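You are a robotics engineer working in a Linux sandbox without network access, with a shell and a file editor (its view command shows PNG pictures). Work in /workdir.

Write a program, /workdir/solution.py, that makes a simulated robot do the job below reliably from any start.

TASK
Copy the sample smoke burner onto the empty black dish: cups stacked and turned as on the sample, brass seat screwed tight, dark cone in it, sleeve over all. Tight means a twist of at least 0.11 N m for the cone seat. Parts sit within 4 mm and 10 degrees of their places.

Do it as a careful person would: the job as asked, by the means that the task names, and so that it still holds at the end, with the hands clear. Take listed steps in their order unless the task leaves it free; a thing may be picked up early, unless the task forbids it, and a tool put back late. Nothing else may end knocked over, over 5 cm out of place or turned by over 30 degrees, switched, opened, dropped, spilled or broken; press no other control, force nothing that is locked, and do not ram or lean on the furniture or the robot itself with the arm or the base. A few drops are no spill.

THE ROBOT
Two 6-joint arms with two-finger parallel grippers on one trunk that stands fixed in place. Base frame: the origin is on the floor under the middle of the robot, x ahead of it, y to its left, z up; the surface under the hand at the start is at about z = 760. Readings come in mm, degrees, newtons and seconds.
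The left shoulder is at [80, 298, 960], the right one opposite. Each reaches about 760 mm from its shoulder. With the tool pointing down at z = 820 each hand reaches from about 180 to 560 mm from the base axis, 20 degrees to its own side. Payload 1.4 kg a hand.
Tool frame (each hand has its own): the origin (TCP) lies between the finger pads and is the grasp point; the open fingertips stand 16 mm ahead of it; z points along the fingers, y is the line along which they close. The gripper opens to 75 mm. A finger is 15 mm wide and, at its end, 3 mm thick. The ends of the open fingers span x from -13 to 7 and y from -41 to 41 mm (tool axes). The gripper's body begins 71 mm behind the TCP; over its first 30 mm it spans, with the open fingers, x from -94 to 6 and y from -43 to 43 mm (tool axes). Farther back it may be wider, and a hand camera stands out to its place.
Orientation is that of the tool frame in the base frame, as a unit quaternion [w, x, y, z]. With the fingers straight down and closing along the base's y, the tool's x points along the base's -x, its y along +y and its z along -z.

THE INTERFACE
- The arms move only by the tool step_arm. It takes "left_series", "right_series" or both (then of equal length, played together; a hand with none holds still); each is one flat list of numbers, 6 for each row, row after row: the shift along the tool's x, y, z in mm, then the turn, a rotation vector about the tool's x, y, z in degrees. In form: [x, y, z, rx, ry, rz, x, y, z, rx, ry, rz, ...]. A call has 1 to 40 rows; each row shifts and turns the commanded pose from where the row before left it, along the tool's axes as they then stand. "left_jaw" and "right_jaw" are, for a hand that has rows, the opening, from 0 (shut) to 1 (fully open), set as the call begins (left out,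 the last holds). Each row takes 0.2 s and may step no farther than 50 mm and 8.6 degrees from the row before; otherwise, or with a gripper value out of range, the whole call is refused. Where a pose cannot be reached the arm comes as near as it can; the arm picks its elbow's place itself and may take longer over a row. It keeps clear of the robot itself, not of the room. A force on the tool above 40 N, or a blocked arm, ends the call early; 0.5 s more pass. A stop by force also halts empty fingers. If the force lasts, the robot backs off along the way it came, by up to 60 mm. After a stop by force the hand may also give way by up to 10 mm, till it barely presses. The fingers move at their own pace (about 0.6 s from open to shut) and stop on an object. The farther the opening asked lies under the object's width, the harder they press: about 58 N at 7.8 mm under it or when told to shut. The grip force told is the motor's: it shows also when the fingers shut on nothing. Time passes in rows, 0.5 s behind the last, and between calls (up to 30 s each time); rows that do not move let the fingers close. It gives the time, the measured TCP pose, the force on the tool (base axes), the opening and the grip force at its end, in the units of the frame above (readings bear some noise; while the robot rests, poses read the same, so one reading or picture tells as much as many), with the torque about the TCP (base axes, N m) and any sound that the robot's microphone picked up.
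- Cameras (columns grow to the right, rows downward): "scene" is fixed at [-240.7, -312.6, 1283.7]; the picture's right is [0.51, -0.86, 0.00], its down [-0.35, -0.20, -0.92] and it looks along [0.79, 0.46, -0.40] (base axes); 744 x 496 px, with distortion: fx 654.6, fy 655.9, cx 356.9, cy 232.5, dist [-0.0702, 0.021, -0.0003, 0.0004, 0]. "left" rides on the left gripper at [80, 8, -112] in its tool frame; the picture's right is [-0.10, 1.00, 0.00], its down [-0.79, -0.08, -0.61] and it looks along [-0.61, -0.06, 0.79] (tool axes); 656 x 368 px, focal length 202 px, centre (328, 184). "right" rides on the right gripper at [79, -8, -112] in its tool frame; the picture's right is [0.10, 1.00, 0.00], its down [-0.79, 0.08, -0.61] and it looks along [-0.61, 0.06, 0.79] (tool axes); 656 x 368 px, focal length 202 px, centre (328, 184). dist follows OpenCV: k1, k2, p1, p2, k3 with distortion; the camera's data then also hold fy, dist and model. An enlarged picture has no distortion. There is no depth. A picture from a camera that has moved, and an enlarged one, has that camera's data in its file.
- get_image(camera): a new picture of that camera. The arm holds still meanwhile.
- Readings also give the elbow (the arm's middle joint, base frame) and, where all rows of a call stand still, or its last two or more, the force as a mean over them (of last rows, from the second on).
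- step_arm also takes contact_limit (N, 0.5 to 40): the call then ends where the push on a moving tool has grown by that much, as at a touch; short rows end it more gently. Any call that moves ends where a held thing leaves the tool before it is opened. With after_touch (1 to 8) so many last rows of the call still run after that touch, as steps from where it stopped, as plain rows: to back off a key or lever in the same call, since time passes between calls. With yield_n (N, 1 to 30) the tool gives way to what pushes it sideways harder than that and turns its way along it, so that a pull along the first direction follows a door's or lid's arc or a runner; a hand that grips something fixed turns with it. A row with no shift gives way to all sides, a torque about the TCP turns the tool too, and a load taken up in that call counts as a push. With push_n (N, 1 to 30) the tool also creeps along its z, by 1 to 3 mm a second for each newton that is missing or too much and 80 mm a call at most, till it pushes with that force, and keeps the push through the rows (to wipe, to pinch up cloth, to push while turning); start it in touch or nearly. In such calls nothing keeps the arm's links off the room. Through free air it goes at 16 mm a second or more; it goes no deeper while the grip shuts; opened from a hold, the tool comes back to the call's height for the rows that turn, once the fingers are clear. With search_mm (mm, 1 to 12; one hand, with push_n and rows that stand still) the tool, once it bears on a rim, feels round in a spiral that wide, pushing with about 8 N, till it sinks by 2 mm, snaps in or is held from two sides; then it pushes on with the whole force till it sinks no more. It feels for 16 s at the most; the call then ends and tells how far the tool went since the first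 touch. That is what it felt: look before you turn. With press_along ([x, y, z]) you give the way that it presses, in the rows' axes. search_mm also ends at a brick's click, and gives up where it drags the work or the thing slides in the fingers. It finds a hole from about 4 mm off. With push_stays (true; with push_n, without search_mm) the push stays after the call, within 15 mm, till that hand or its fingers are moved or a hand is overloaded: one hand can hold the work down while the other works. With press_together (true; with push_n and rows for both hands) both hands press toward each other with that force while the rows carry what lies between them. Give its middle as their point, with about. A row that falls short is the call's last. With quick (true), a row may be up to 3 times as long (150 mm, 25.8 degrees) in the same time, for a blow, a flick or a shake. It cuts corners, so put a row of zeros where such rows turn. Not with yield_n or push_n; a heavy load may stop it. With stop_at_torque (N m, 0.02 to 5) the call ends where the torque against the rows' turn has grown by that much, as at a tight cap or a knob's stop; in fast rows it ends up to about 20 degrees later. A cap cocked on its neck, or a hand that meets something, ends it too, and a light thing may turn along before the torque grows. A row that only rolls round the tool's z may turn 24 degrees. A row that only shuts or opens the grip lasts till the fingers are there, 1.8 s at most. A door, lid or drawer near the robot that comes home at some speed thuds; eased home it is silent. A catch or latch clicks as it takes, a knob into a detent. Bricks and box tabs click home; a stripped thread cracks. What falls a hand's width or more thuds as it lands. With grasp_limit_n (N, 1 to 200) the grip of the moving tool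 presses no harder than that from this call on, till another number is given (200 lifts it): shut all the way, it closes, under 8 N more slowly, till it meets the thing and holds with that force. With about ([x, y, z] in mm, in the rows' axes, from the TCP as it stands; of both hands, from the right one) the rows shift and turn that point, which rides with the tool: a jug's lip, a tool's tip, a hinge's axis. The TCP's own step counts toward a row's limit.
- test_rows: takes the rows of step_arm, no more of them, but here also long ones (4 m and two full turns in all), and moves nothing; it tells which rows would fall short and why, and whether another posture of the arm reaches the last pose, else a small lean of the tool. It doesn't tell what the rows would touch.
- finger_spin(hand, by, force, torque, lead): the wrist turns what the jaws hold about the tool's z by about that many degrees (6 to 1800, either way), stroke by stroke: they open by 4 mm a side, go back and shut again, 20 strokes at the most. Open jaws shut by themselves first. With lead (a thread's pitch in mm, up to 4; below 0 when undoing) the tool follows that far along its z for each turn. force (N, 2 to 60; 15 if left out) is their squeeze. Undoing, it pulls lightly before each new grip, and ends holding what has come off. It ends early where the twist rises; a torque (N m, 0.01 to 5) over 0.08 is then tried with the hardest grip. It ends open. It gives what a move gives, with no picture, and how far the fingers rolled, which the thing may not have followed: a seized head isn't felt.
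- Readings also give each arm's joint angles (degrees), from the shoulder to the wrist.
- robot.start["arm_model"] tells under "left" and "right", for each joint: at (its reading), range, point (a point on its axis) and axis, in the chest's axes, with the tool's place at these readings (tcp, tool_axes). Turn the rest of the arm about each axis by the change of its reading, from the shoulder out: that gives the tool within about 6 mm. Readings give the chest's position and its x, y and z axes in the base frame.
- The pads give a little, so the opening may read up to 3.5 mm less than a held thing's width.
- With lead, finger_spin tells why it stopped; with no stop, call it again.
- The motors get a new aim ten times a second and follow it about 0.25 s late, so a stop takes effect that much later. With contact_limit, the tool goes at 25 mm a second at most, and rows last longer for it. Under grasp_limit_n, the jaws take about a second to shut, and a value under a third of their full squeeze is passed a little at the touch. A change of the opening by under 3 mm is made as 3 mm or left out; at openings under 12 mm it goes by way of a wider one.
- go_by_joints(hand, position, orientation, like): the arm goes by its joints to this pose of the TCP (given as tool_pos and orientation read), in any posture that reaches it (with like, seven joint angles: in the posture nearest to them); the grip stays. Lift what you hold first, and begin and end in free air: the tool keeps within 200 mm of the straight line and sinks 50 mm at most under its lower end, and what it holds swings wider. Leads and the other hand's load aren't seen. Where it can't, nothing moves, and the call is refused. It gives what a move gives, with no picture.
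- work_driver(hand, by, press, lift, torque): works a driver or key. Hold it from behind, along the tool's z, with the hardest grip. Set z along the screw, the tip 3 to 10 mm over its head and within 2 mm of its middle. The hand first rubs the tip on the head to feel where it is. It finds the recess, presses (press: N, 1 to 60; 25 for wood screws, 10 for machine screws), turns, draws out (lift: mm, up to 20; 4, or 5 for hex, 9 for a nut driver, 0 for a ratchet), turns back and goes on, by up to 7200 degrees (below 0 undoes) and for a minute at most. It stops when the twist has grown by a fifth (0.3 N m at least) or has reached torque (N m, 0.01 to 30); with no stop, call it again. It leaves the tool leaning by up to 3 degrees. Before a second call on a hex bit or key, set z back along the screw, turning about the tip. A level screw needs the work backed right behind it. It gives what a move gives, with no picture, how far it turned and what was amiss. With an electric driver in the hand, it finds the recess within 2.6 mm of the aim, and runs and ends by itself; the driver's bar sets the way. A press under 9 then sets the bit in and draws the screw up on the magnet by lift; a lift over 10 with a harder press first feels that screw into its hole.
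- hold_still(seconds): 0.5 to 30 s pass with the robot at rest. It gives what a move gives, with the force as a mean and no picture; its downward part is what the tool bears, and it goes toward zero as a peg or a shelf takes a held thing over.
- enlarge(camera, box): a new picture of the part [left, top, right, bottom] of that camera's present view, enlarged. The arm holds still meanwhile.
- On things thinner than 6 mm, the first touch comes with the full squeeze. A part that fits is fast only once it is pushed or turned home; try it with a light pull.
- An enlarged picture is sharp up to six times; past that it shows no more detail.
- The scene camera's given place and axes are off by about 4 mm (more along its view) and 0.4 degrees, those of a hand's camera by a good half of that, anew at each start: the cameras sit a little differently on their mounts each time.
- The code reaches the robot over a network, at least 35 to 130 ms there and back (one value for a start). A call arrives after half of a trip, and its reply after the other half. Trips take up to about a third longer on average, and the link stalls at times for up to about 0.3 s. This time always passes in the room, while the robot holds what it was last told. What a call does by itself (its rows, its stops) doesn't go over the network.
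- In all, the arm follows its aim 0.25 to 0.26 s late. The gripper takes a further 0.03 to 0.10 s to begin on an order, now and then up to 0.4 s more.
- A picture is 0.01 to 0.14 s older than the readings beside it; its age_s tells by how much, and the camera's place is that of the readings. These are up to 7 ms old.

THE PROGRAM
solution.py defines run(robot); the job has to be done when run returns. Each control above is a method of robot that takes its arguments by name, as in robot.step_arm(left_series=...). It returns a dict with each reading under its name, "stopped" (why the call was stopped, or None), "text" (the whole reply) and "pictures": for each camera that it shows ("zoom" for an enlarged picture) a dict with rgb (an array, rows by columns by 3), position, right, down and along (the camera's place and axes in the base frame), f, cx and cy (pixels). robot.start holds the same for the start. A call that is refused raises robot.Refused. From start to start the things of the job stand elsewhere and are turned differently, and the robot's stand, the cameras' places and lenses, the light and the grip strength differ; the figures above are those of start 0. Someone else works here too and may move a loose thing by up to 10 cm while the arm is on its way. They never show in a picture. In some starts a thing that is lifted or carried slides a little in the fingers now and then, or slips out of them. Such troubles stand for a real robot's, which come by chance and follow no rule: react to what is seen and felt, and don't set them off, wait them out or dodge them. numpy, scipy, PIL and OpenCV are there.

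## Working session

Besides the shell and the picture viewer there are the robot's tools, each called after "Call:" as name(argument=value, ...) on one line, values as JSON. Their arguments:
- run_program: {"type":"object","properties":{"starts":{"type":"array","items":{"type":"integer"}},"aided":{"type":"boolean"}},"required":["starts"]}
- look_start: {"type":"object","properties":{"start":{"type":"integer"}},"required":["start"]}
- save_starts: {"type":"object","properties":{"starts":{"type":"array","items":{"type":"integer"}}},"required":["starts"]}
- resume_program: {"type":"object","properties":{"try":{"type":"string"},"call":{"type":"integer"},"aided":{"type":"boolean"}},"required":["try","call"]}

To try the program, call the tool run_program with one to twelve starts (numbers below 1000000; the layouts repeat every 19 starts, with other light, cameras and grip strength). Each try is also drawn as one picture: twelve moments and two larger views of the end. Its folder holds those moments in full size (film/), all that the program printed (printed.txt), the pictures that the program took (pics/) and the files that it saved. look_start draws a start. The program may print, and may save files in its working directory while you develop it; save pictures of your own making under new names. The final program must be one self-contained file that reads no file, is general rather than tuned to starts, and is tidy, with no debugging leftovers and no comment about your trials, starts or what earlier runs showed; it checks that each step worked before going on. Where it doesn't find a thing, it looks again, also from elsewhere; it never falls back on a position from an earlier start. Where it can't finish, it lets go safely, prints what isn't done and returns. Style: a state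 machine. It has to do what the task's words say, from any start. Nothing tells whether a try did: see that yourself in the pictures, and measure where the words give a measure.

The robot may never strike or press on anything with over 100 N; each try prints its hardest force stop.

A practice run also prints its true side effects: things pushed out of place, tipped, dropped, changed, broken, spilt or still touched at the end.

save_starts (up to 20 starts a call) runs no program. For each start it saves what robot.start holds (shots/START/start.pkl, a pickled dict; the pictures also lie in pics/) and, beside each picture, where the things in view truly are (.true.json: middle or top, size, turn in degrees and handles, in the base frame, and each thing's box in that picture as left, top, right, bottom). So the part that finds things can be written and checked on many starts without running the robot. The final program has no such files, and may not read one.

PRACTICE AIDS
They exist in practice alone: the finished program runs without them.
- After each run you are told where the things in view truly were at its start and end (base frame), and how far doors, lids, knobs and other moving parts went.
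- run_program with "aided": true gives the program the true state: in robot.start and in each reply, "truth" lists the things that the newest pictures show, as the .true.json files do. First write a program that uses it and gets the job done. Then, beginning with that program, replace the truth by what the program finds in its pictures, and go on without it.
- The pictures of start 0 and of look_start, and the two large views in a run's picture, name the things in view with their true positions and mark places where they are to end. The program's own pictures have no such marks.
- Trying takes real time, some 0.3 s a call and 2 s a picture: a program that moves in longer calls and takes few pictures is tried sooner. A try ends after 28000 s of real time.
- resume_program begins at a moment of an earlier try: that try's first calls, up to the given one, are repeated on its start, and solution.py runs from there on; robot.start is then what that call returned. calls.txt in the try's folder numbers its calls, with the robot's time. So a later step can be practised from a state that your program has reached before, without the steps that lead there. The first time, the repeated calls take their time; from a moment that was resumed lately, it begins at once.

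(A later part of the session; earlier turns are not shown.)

```bash
cd /workdir && cat build.sh && wc -l p*.py && cat p1_geom.py p6_job.py
```

```text
#!/bin/bash
cd /workdir; cat p1_geom.py p2_vision.py p2b_search.py p2c_fallen.py p3_arm.py p4_bench.py p5_plan.py p6_job.py > solution.py
[ "$1" = dev ] && cat devhook.py >> solution.py
python3 -c "import ast;ast.parse(open('/workdir/solution.py').read())" && wc -l solution.py
   148 p1_geom.py
   319 p2_vision.py
   107 p2b_search.py
   106 p2c_fallen.py
   392 p3_arm.py
   353 p4_bench.py
   147 p5_plan.py
   596 p6_job.py
    16 pc.py
    11 pf.py
    11 pv.py
  2206 total
"""Builds a copy of the sample smoke burner on the empty dish.

Lengths are in mm and angles in degrees; poses are 4 x 4 matrices. A thing's frame stands at the middle
of its foot with z up; for a cup that is the foot of its hub, and x points to its leaf.
"""
import itertools
from collections import Counter
from contextlib import suppress
from dataclasses import dataclass
from functools import cache, partial

import cv2
import numpy as np
from scipy.optimize import least_squares
from scipy.spatial.transform import Rotation

# ---------------------------------------------------------------------------------------------------
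# The things
# ---------------------------------------------------------------------------------------------------

TABLE = 760.0
DISH_RADIUS, DISH_INNER, DISH_HEIGHT, DISH_FLOOR = 67.0, 62.8, 19.5, 8.0
BOSS_RADIUS, BOSS_TOP = 12.0, 17.6
POST_HALF, POST_SHOULDER, STUD_RADIUS, POST_TOP = 4.0, 85.4, 3.0, 99.0
HUB_RADIUS, HUB_HEIGHT, HOLE_HALF, HOLE_MOUTH, LEAF_HEIGHT = 11.0, 24.0, 4.3, 6.0, 11.0
LEAVES = {"green cup": (29.0, 21.0), "teal cup": (26.0, 18.0), "pink cup": (23.0, 15.5)}  # offset, radius
SEAT_RADIUS, SEAT_INNER, NECK_RADIUS = 14.5, 11.1, 9.0
SEAT_HEIGHT, SEAT_NECK, SEAT_FLOOR = 19.0, 7.0, 14.6
CONE_RADIUS, CONE_HEIGHT = 8.65, 31.5
CONE_PROFILE = [(7.4, 0.0), (CONE_RADIUS, 1.9), (3.5, 29.2), (1.8, CONE_HEIGHT)]  # radius, height
SLEEVE_RADIUS, SLEEVE_WALL, SLEEVE_HEIGHT, SLEEVE_BAND = 58.2, 3.0, 140.0, 5.0
SLEEVE_WEIGHT = 2.5  # N
PLINTH_HEIGHT, PLINTH_HALF = 24.0, 68.0
STACK_TOP = BOSS_TOP + len(LEAVES) * HUB_HEIGHT


# ---------------------------------------------------------------------------------------------------
# Poses and kinematics (all of it works on stacks of poses, too)
# ---------------------------------------------------------------------------------------------------

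X, Y, Z = range(3)
inv = np.linalg.inv
norm = np.linalg.norm


def shift(x=0.0, y=0.0, z=0.0):
    step = np.stack(np.broadcast_arrays(x, y, z), -1)
    pose = np.tile(np.eye(4), step.shape[:-1] + (1, 1))
    pose[..., :3, 3] = step
    return pose


def spin(axis, degrees):
    angle = np.radians(np.asarray(degrees, float))
    pose = np.tile(np.eye(4), angle.shape + (1, 1))
    i, j = (axis + 1) % 3, (axis + 2) % 3
    pose[..., i, i] = pose[..., j, j] = np.cos(angle)
    pose[..., j, i], pose[..., i, j] = np.sin(angle), -np.sin(angle)
    return pose


def from_step(step):
    """The pose of a step: a shift followed by a rotation vector."""
    pose = shift(*step[:3])
    pose[:3, :3] = Rotation.from_rotvec(step[3:], degrees=True).as_matrix()
    return pose


def to_step(pose):
    return np.concatenate([pose[..., :3, 3], Rotation.from_matrix(pose[..., :3, :3]).as_rotvec(degrees=True)], -1)


def carry(pose, points):
    return np.asarray(points) @ np.swapaxes(pose[..., :3, :3], -1, -2) + pose[..., None, :3, 3]


def wrap(angle, period=360.0):
    return (angle + period / 2) % period - period / 2


def bearing(vector):
    return np.degrees(np.arctan2(vector[..., 1], vector[..., 0]))


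def heading(pose):
    return bearing(pose[..., :3, 0])


def lean(pose):
    return np.degrees(np.arccos(np.clip(pose[..., 2, 2], -1, 1)))


def upright(pose):
    return shift(*pose[:3, 3]) @ spin(Z, heading(pose))


def between(a, b, shares):
    """Poses along the straight way from a to b."""
    turn = to_step(inv(a) @ b)[3:]
    return np.array([shift(*(s * (b - a)[:3, 3])) @ a @ from_step(np.r_[0, 0, 0, s * turn]) for s in shares])


FINGERS_DOWN = spin(Y, 180)
JOINT_RANGE = np.array([[-148, 148], [-88, 118], [38, 175], [-88, 88], [-88, 88], [-118, 118]])
SHOULDER_OUT, UPPER_ARM, FOREARM, WRIST_LINK, CRANK, HAND = 20.0, 264.0, (245.0, 60.0), 74.0, 44.0, 166.3


def tool_pose(point, yaw, tilt):
    """Fingers down with the camera behind them, seen along yaw; tilt leans the fingertips forward."""
    return shift(*np.moveaxis(np.asarray(point, float), -1, 0)) @ spin(Z, yaw) @ spin(Y, -tilt) @ FINGERS_DOWN


def links(base, joints):
    """The poses of the elbow, the wrist and the tool."""
    q = np.moveaxis(np.asarray(joints, float), -1, 0)
    elbow = shift(*base) @ spin(Z, q[0]) @ shift(SHOULDER_OUT) @ spin(Y, q[1]) @ shift(z=UPPER_ARM)
    wrist = elbow @ spin(Y, q[2] - 90) @ shift(FOREARM[0], 0, FOREARM[1]) @ spin(Y, q[3] - 90)
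    hand = wrist @ shift(z=-WRIST_LINK) @ spin(X, q[4]) @ spin(Z, q[5])
    return elbow, wrist, hand @ shift(-CRANK, 0, -HAND) @ FINGERS_DOWN


def forward(base, joints):
    return links(base, joints)[-1]


def inverse(base, tool, least_elbow=0.0):
    """The joint angles of a tool pose; out of reach, the elbow comes out straight, beyond its range."""
    hand = tool @ FINGERS_DOWN @ shift(CRANK, 0, HAND)
    arm = hand[..., :3, 3] - base
    swing = bearing(arm)
    m = spin(Z, -swing) @ hand
    pitch = np.arctan2(m[..., 0, 2], m[..., 2, 2])
    out = norm(arm[..., :2], axis=-1) - SHOULDER_OUT + WRIST_LINK * np.sin(pitch)
    up = arm[..., 2] + WRIST_LINK * np.cos(pitch)
    fore, kink = np.hypot(*FOREARM), np.arctan2(FOREARM[1], FOREARM[0])
    bend = np.arccos(np.clip((out ** 2 + up ** 2 - UPPER_ARM ** 2 - fore ** 2) / (2 * UPPER_ARM * fore), -1, 1))
    bend = np.maximum(bend, np.radians(least_elbow) - kink)
    shoulder = np.arctan2(out, up) - np.arctan2(fore * np.sin(bend), UPPER_ARM + fore * np.cos(bend))
    elbow = bend + kink
    rest = [shoulder, elbow, pitch + np.pi - shoulder - elbow, -np.arcsin(np.clip(m[..., 1, 2], -1, 1)),
            np.arctan2(m[..., 1, 0], m[..., 1, 1])]
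    return np.stack([swing, *np.degrees(rest)], -1)


def joint_margin(joints):
    return np.minimum(joints - JOINT_RANGE[:, 0], JOINT_RANGE[:, 1] - joints).min(-1)


# ---------------------------------------------------------------------------------------------------
# The job: a state machine in which each state returns the next one
# ---------------------------------------------------------------------------------------------------

MOST_STATES, MOST_SETBACKS, MOST_REPEATS = 300, 30, 4
PITCH = 0.85         # of the seat's thread
THREAD_START = 95.0  # the height at which the seat rests on the stud before it is turned
FREE_TURN = 1550.0   # so far the seat surely turns before it meets the cups
MOST_TURN = 4500.0
TIGHT = 0.16         # N m beyond the joints' friction; the job asks for 0.11
PRESS = 9.0          # N on the seat, so that the dish does not turn along


class Job:
    def __init__(self, robot):
        self.robot = robot
        self.bench = Bench(robot)
        self.planner = Planner(self.bench)
        self.design = None     # the sample's cups from the bottom up, each with the heading of its leaf
        self.unchecked = None  # the part that was put on last and the arm that did it, until it is seen to sit well
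        self.unsure = False    # whether the held part has to be set down, as it is not seen how it is held
        self.misplaced = None  # where that part was seen instead, and the grip to take it with
        self.goal = None       # the held part's target, turned to suit the hand
        self.stroke = None
        self.turned, self.idle_twists, self.press, self.tight = 0.0, [], PRESS, False
        self.setbacks = Counter()

    def run(self):
        state = self.begin
        for _ in range(MOST_STATES):
            try:
                state = state()
            except (Setback, self.robot.Refused, np.linalg.LinAlgError) as setback:
                print(f"{state.__name__}: {setback}")
                self.setbacks[str(setback)] += 1
                if sum(self.setbacks.values()) > MOST_SETBACKS or self.setbacks[str(setback)] > MOST_REPEATS:
                    break
                state = self.recover
            if state is None:
                return
        self.give_up()

    # What comes next

    @property
    def holder(self):
        return next((arm for arm in self.bench.arms if arm.load), None)

    def parts_left(self):
        cups = [name for name, _ in self.design] if self.design else list(LEAVES)
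        return [name for name in (*cups, "seat", "cone", "sleeve") if name not in self.bench.built]

    def target(self, name):
        """Where the part belongs, in the dish's frame."""
        if name not in LEAVES:
            return shift(z={"seat": STACK_TOP, "cone": STACK_TOP + SEAT_FLOOR, "sleeve": DISH_FLOOR}[name])
        names, headings = zip(*self.design)
        level, lowest = names.index(name), self.bench.built.get(names[0])
        turn = headings[0] - heading(self.bench.place("dish")) if lowest is None else heading(lowest)
        return shift(z=BOSS_TOP + level * HUB_HEIGHT) @ spin(Z, 90 * round(turn / 90) + headings[level] - headings[0])

    def take_stock(self):
        if "dish" in self.bench.standing and not all(map(self.bench.calibration.count, self.bench.arms)):
            return self.calibrate
        if self.unsure and self.holder and "dish" in self.bench.standing:
            return self.set_aside
        if self.bench.missing():
            return self.search
        if self.design is None:
            return self.read_sample
        if self.bench.home is None:
            return self.read_dish
        if self.holder:
            return self.deliver
        if self.unchecked:
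            return self.check_part
        if "seat" in self.bench.built and not self.tight:
            return self.screw
        return self.fetch if self.parts_left() else self.finish

    # Finding the things

    def begin(self):
        for arm in self.bench.arms:
            x, y, z = arm.pose[:3, 3]
            if z < LOOKOUT_HEIGHT - 10:
                arm.rise(LOOKOUT_HEIGHT - 40 - z, 20)
                arm.follow(arm.straight(tool_pose([min(x, 300), y, LOOKOUT_HEIGHT], 0, 10)))
            arm.open(FULL_GAP)
        return self.survey

    def survey(self):
        """Finds the things, and from the sight of them learns the errors of the arms' joints."""
        bench = self.bench
        for arm in bench.arms:
            for _ in bench.lookouts(arm):
                if arm.mount is arm.told_mount:
                    arm.find_mount()
                known = [name for name in THINGS if name in bench.standing and name not in DETAIL]
                if bench.calibration.count(arm) == 0:
                    bench.search(arm, ["dish"])
                    known = known[1:]
                if bench.calibration.count(arm):
                    for name in known:
                        bench.sight(arm, name, slack=8.0)
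                    bench.search(arm, bench.missing())
        return self.take_stock

    def calibrate(self):
        """An arm whose camera has not yet found the dish looks at it from nearer by."""
        bench = self.bench
        arm, dish = min(bench.arms, key=bench.calibration.count), bench.place("dish")
        for turn in (0, 30, -30, 55, -55):
            if bench.calibration.count(arm) < 3:
                bench.search(bench.go_look(dish[:3, 3] + [0, 0, 40], 300, turn, 15, arm), ["dish"])
        if bench.calibration.count(arm) == 0:
            raise Setback(f"the {arm.hand} hand's camera does not find the dish")
        return self.take_stock

    def search(self):
        """Looks for what is missing: where it last was, then all over the table, then where the fixed camera hints."""
        bench = self.bench
        for name in [name for name in bench.missing() if name in bench.lost]:
            point = np.r_[bench.lost[name][:2, 3], TABLE + solids(name)[-1][3] / 2]
            for turn in (0, 40, -40):
                if name in bench.missing():
                    arm = bench.go_look(point, 380 if name in BULKY else 330, turn, 5)
                    if not bench.sight(arm, name, bench.lost[name], 10.0):
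                        bench.search(arm, [name])
        for arm in bench.arms:
            for _ in bench.lookouts(arm) if bench.missing() else ():
                for tile in arm.tiles():
                    if bench.missing():
                        bench.search(arm, bench.missing(), tile)
                if not bench.missing():
                    break
        if bench.missing():
            for arm in bench.arms:
                bench.park(arm)
            for name, point in bench.scene_hints(bench.missing()):
                if name in bench.missing():
                    bench.search(bench.go_look(point, 330), [name])
        if bench.missing():
            raise Setback("cannot find the " + ", the ".join(bench.missing()))
        return self.take_stock

    def read_sample(self):
        """Reads, from several sides, at which level each of the sample's leaves sits and where it points."""
        bench, names = self.bench, list(LEAVES)
        x, y = bench.place("dish")[:2, 3]
        bench.back_row = [(x + BACK_ROW + 1000, y - 40, 1000, BACK_ROW_TOP)]
        levels = range(len(names))
        matches = np.zeros((len(levels), len(names), len(ALL_ROUND)))
        for views, (turn, tilt) in enumerate([(-40, 20), (0, 30), (30, 20), (65, 10), (0, 5), (-70, 10)], 1):
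            arm = bench.go_look(bench.place("sample")[:3, 3] + [0, 0, 70], 290, turn, tilt)
            bench.confirm(arm, "sample", 6.0)
            sample = shift(*bench.place("sample")[:3, 3])
            picture = arm.view(carry(sample, np.concatenate([ring(50, z, 12)[:, 0] for z in (BOSS_TOP, STACK_TOP)])))
            seen = inv(arm.camera) @ sample
            column = [(seen, HUB_RADIUS + 1, 0, STACK_TOP), (seen, SEAT_RADIUS + 1, STACK_TOP, SLEEVE_HEIGHT)]
            matches += [[leaf_matches(picture, name, seen @ shift(z=BOSS_TOP + level * HUB_HEIGHT), ALL_ROUND, column)
                         for name in names] for level in levels]
            (second, _), (best, order) = sorted((matches[levels, order].max(-1).sum() / views, order)
                                                for order in itertools.permutations(levels))[-2:]
            headings, leads = np.transpose([peak_direction(ALL_ROUND, row / views) for row in matches[levels, order]])
            square = np.degrees(np.angle(np.exp(4j * np.radians(headings)).sum())) / 4
            clear = min(best - second, 2 * leads.min()) * np.sqrt(views) > 0.5
            if views > 2 and clear and np.abs(wrap(headings - square, 90)).max() < 20:
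                self.design = [(names[index], square + 90 * round((leaf - square) / 90))
                               for index, leaf in zip(order, headings)]
                bench.put(arm, "sample", sample @ spin(Z, square))
                return self.take_stock
< truncated lines 338-441 >

    def above(self, arm, height):
        """The tool's pose with the held part over its place, at a height above the dish's foot."""
        return self.bench.place("dish") @ shift(z=height - self.goal[2, 3]) @ self.goal @ inv(arm.held)

    def miss(self, arm, height):
        """The step by which the held part is off that pose."""
        return to_step(inv(self.above(arm, height) @ arm.held) @ arm.load_pose)

    def hover(self, arm, locate):
        """Brings the held part just over its place, judging both in the same pictures."""
        bench, entry = self.bench, HANDLING[arm.load].entry
        bench.travel(arm, self.above(arm, entry + 12))
        for attempt in range(8):
            self.mind_load(arm)
            locate()
            if bench.home is None:
                raise Setback("the dish has been moved")
            miss = self.miss(arm, entry)
            if max(norm(miss[:2]) / 2, miss[2] / 7, norm(miss[3:5]), abs(miss[5]) / 1.5) < 1 + 0.15 * attempt:
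                return
            arm.reach(self.above(arm, entry + 2), 1.3, 4)
        raise Setback(f"the {arm.load} does not come to rest over its place")

    def lower_on_post(self, arm, height):
        """Brings the held cup or seat over the post and down it. Returns how far it stays above the height."""
        bench = self.bench
        bench.park(bench.other(arm))
        self.hover(arm, lambda: bench.confirm(arm, "dish", post=True))
        (*centre, foot), free = bench.place("dish")[:3, 3], (arm.aim, arm.load_pose)
        lack = arm.lower(foot + max(height, POST_SHOULDER - 4), centre, 3)
        if lack < 3 and height < POST_SHOULDER:
            for force in (4.0, 7.0):
                arm.slacken(*free)
                lack = arm.lower(foot + height, force=force)
                if lack < 3:
                    break
        if lack > 3:
            arm.slacken(*free)
        return lack

    def post_watch(self, arm, height, distance):
        """Brings the free hand's camera to where it sees, from the side, the held part go to its place."""
        bench, watcher = self.bench, self.bench.other(arm)
        point = bench.place("dish")[:3, 3] + [0, 0, height]
        bench.park(watcher)
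        descent = [self.above(arm, z) for z in np.linspace(HANDLING[arm.load].entry + 12, self.goal[2, 3], 3)]
        way = np.concatenate([[arm.pose], bench.route(arm, descent[0])[::4], descent])
        side = wrap(heading(descent[0] @ FINGERS_DOWN) + 90 - watcher.azimuth(point), 180)
        pose = bench.viewpoint(watcher, point, distance, np.clip(side, -30, 30), 25, way)
        if pose is not None:
            bench.travel(watcher, pose, opening=FULL_GAP)
        return pose is not None

    def check_part(self):
        """Looks at the part that was put on last. If it sits badly it is taken again; if it is gone, searched for."""
        bench, (name, arm) = self.bench, self.unchecked
        found = bench.inspect(bench.other(arm) if name == "sleeve" else arm, name)
        for turn in (0, 40, -40):
            if found is None:
                eye = bench.go_look(bench.place(name)[:3, 3] + [0, 0, 40], 380 if name == "sleeve" else 230, turn, 20)
                bench.confirm(eye, "dish", 6.0)
                found = bench.inspect(eye, name)
        self.unchecked = None
        if found is None:
            bench.lose(name, bench.place(name))
            raise Setback(f"the {name} is not on the dish")
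        off = to_step(inv(bench.place(name)) @ found)
        sits = norm(off[:2]) < 3.2 and abs(off[2]) < 3 and norm(off[3:5]) < 8 and abs(off[5]) < 30
        if sits or name == "seat":
            return self.take_stock
        self.unchecked, self.misplaced = (name, arm), (found, spin(Z, -off[5]) @ inv(arm.held))
        return self.retake

    def retake(self):
        """Takes the part that sits badly off the dish again, with the grip that put it there."""
        (name, arm), (place, hold) = self.unchecked, self.misplaced
        self.bench.travel(arm, shift(z=HANDLING[name].hover + 15) @ place @ hold, opening=HANDLING[name].opening)
        self.grasp(arm, name, place, hold)
        self.unchecked = None
        raise Setback(f"the {name} did not sit well")

    def leave(self, arm, opening, height):
        """Lets go of the part in its place."""
        self.bench.built[arm.load], self.unchecked = self.goal, (arm.load, arm)
        self.let_go(arm, opening, height)
        return self.check_part

    # The cups

    def stack_cup(self):
        arm, height = self.holder, self.goal[2, 3]
        if self.lower_on_post(arm, height) > 3:
            self.bench.home = None
            raise Setback(f"the {arm.load} does not slide down the post")
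        return self.leave(arm, HANDLING[arm.load].opening - 4, POST_TOP - height - 2)

    # The seat

    def start_seat(self):
        """Sets the seat on the stud and gives it a first stroke."""
        bench, arm = self.bench, self.holder
        self.lower_on_post(arm, THREAD_START)
        self.mind_load(arm)
        height = (arm.load_pose - bench.place("dish"))[2, 3]
        if height > THREAD_START + 1.2 or norm((arm.load_pose - bench.place("dish"))[:2, 3]) > 2:
            raise Setback("the seat does not go onto the stud")
        turn = self.planner.room_to_turn(arm)
        bench.built["seat"], arm.load = shift(z=height), None
        self.turned, self.stroke, self.tight = turn, None, False
        arm.follow(arm.circle(arm.load_aim, -turn, 0, 6), still=1)
        arm.open(HANDLING["seat"].opening)
        return self.screw

    def grasp_seat(self, arm, yaw, tilt, force):
        """Takes hold of the seat on the post; if the open fingers are still around it, they swing round it."""
        bench, handling = self.bench, HANDLING["seat"]

        def hold(yaws=yaw, tilts=tilt):
            return shift(*bench.place("seat")[:3, 3]) @ grip(handling.height, yaws, tilts)

        def locate():
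            if not bench.locate_seat(arm):
                self.unchecked = ("seat", arm)
                raise Setback("the seat is not seen on the post")

        bench.park(bench.other(arm))
        if norm((arm.pose @ shift(z=PAD) - hold() @ shift(z=PAD))[:3, 3]) < 12:
            forward_yaw = arm.azimuth(hold()[:3, 3])
            now = heading(arm.pose @ FINGERS_DOWN)
            turn = wrap(yaw - forward_yaw) - wrap(now - forward_yaw)
            lean_now = 180 - lean(arm.pose)
            shares = eased(int((abs(turn) + abs(tilt - lean_now)) / 5.2) + 2)
            arm.follow(hold(now + turn * shares, lean_now + (tilt - lean_now) * shares), still=1)
        else:
            bench.travel(arm, shift(z=35) @ hold(), opening=handling.opening)
            locate()
            arm.reach(hold(), 2.0, 6)
        locate()
        arm.settle(hold(), 1.0, 3)
        arm.shut(force)
        if abs(arm.gap - handling.width) > 3:
            self.let_go(arm, handling.opening)
            raise Setback("the fingers missed the seat")
        arm.held = arm.centred(bench.place("seat"))

    def screw(self):
        """One stroke. Near the end of the thread the hand presses the dish down and feels for the twist to rise."""
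        bench = self.bench
        self.stroke = self.stroke or self.planner.choose_stroke()
        arm, tilt, yaw, turn = self.stroke
        if self.turned > MOST_TURN:
            raise Setback("the seat does not get tight")
        self.grasp_seat(arm, yaw, tilt, 58 if self.turned > FREE_TURN else 20)
        if self.turned <= FREE_TURN and bench.home is not None and bench.read_leaves(arm):
            if wrap(heading(bench.home) - heading(bench.place("dish"))) > 20:
                self.turned = FREE_TURN + 1
                arm.shut(58)
        near_end, start = self.turned > FREE_TURN, heading(arm.pose @ FINGERS_DOWN)
        arm.press(self.press if near_end else 0.7 * PRESS)
        if near_end:
            stop = arm.play(arm.readings_for(arm.circle(arm.load_aim, -turn, 0, 5)), still=2, stop_at_torque=0.12)
        else:
            stop = arm.play(arm.readings_for(arm.circle(arm.load_aim, -turn)), still=2)
        turned = wrap(start - heading(arm.pose @ FINGERS_DOWN))
        self.turned += turned
        bench.built["seat"] = shift(z=max(STACK_TOP, bench.built["seat"][2, 3] - PITCH * turned / 360))
        if stop and near_end:
            return self.tighten
        if not stop:
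            self.idle_twists.append(arm.twist)
        self.release_seat(arm)
        return self.screw

    @staticmethod
    def release_seat(arm):
        """Lets go while still bearing down a little, so that the hand does not lift the dish."""
        arm.press(min(arm.push, 2.0))
        arm.open(HANDLING["seat"].opening)
        arm.press(0.0)

    def tighten(self):
        """Twists on by small steps until the twist, less the joints' friction, stays above what is asked."""
        arm = self.stroke[0]
        idle, twists = np.median(self.idle_twists or [0.08]), []
        arm.press(self.press)
        for _ in range(12):
            arm.follow(arm.circle(arm.load_aim, -1.5), still=3)
            twists.append(arm.twist - idle)
            tight = len(twists) > 2 and min(twists[-2:]) > TIGHT
            if tight:
                break
        slack = wrap(heading(arm.pose @ FINGERS_DOWN) - heading(arm.true_pose(arm.aim) @ FINGERS_DOWN))
        arm.follow(arm.circle(arm.load_aim, slack), still=1)
        self.release_seat(arm)
        print("twist on the seat (N m):", *(f"{twist:.2f}" for twist in twists))
        if not tight:
            self.press = min(self.press + 2 * (max(twists) > TIGHT / 2), 2 * PRESS)
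            self.turned += 90
            return self.screw
        arm.rise(30)
        return self.check_seat

    def check_seat(self):
        bench, arm = self.bench, self.stroke[0]
        bench.confirm(arm, "dish")
        if not bench.locate_seat(arm) or bench.built["seat"][2, 3] > STACK_TOP + 2:
            raise Setback("the seat is not seen down on the cups")
        bench.built["seat"], self.tight = self.target("seat"), True
        bench.read_leaves(arm)
        return self.take_stock

    # The cone

    def set_cone(self):
        bench, arm = self.bench, self.holder

        def locate():
            bench.confirm(arm, "dish")
            found = bench.cross_bearings(arm, arm.load_pose, 2.0)
            if found is None:
                raise Setback("the cone is not seen over the seat")
            arm.held = inv(arm.pose) @ shift(*(found - arm.load_pose)[:3, 3]) @ arm.load_pose

        self.post_watch(arm, STACK_TOP + SEAT_HEIGHT, 230)
        self.hover(arm, locate)
        *centre, floor = (bench.place("dish") @ self.goal)[:3, 3]
        if arm.lower(floor + 2.5, centre, 3) > 0.5:
            raise Setback("the cone does not go into the seat")
        return self.leave(arm, HANDLING["cone"].opening, 30)

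    # The sleeve

    def watch_sleeve(self, arm):
        """Measures, with the other hand's camera, how the sleeve hangs in the fingers."""
        watcher = self.bench.other(arm)
        self.mind_load(arm)
        for doubt in (1, 3):
            fit, _ = self.bench.measure(watcher, "sleeve", arm.load_pose, np.array([4, 4, 4, 2, 2, 0.1]) * doubt)
            if fit is not None:
                arm.held = inv(arm.pose) @ watcher.camera @ fit.pose
                return
        self.unsure = True
        raise Setback("cannot see how the sleeve is held")

    def lower_sleeve(self):
        """Lowers the sleeve in stages, centring it more finely the nearer it comes to the lowest leaf and the rim."""
        bench, arm = self.bench, self.holder
        entry = HANDLING["sleeve"].entry
        if not self.post_watch(arm, 100, 340):
            self.unsure = True
            raise Setback("the free hand cannot get a view of the dish")
        bench.travel(arm, self.above(arm, entry + 12))
        bench.confirm(bench.other(arm), "dish", 6.0)
        if bench.home is None:
            raise Setback("the dish has been moved")
        self.watch_sleeve(arm)
        for height, room in ((entry + 6, 4), (STACK_TOP, 3), (58, 2), (35, 1.2), (23, 1.4), (13, 1.2)):
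            for attempt in range(7):
                arm.reach(self.above(arm, height), room, 8)
                self.watch_sleeve(arm)
                miss = self.miss(arm, height)
                if miss[2] > 6 and attempt > 0:
                    raise Setback("the sleeve does not go down")
                if max(norm(miss[:2]), norm(miss[3:5])) < room * (1 + 0.25 * attempt) and miss[2] < 6:
                    break
        arm.press(0.0)
        *centre, floor = (bench.place("dish") @ self.goal)[:3, 3]
        if arm.lower(floor, centre, 3) > 4:
            raise Setback("the sleeve does not go down")
        return self.leave(arm, HANDLING["sleeve"].opening - 6, 50)

    # Setbacks and endings

    def recover(self):
        """After a setback: finds out what the hands still hold, and draws a held part straight up off the dish."""
        bench, self.stroke = self.bench, None
        for arm in bench.arms:
            arm.play([], still=2)
            name = arm.load
            at_dish = name and "dish" in bench.standing and norm((arm.load_pose - bench.place("dish"))[:2, 3]) < 25
            if name and not self.holds(arm):
                arm.load, self.unsure = None, False
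                bench.lose(name, arm.load_pose)
                if at_dish and self.goal is not None:
                    bench.built[name] = shift(z=THREAD_START) if name == "seat" else self.goal
                    self.unchecked = (name, arm)
            if arm.load is None and arm.opening == 0:
                arm.press(min(arm.push, 2.0))
                arm.open(min(arm.gap + 14, FULL_GAP))
            arm.press(-SLEEVE_WEIGHT * (arm.load == "sleeve"))
            if arm.load and at_dish:
                arm.rise(max(TABLE + HANDLING[name].entry + 8 - arm.load_aim[2], 1), 5)
        return self.take_stock

    def finish(self):
        for arm in self.bench.arms:
            self.bench.park(arm)
        print("the burner is built")

    def give_up(self):
        """Sets a held part down, gets the hands clear and tells what is not done."""
        bench, failures = self.bench, (Setback, self.robot.Refused)
        with suppress(*failures):
            self.recover()
            if self.holder and "dish" in bench.standing:
                self.set_aside()
        for arm in bench.arms:
            with suppress(*failures):
                if arm.load:
                    arm.lower(TABLE)
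                    self.let_go(arm, HANDLING[arm.load].opening, 60)
                bench.park(arm)
        left = [f"the {name} is not in its place" for name in THINGS
                if name in self.parts_left() or (self.unchecked and name == self.unchecked[0])]
        print("not done: " + "; ".join(left + ["the seat is not tight"] * (not self.tight) or ["the hands are not parked"]))


def run(robot):
    Job(robot).run()
```

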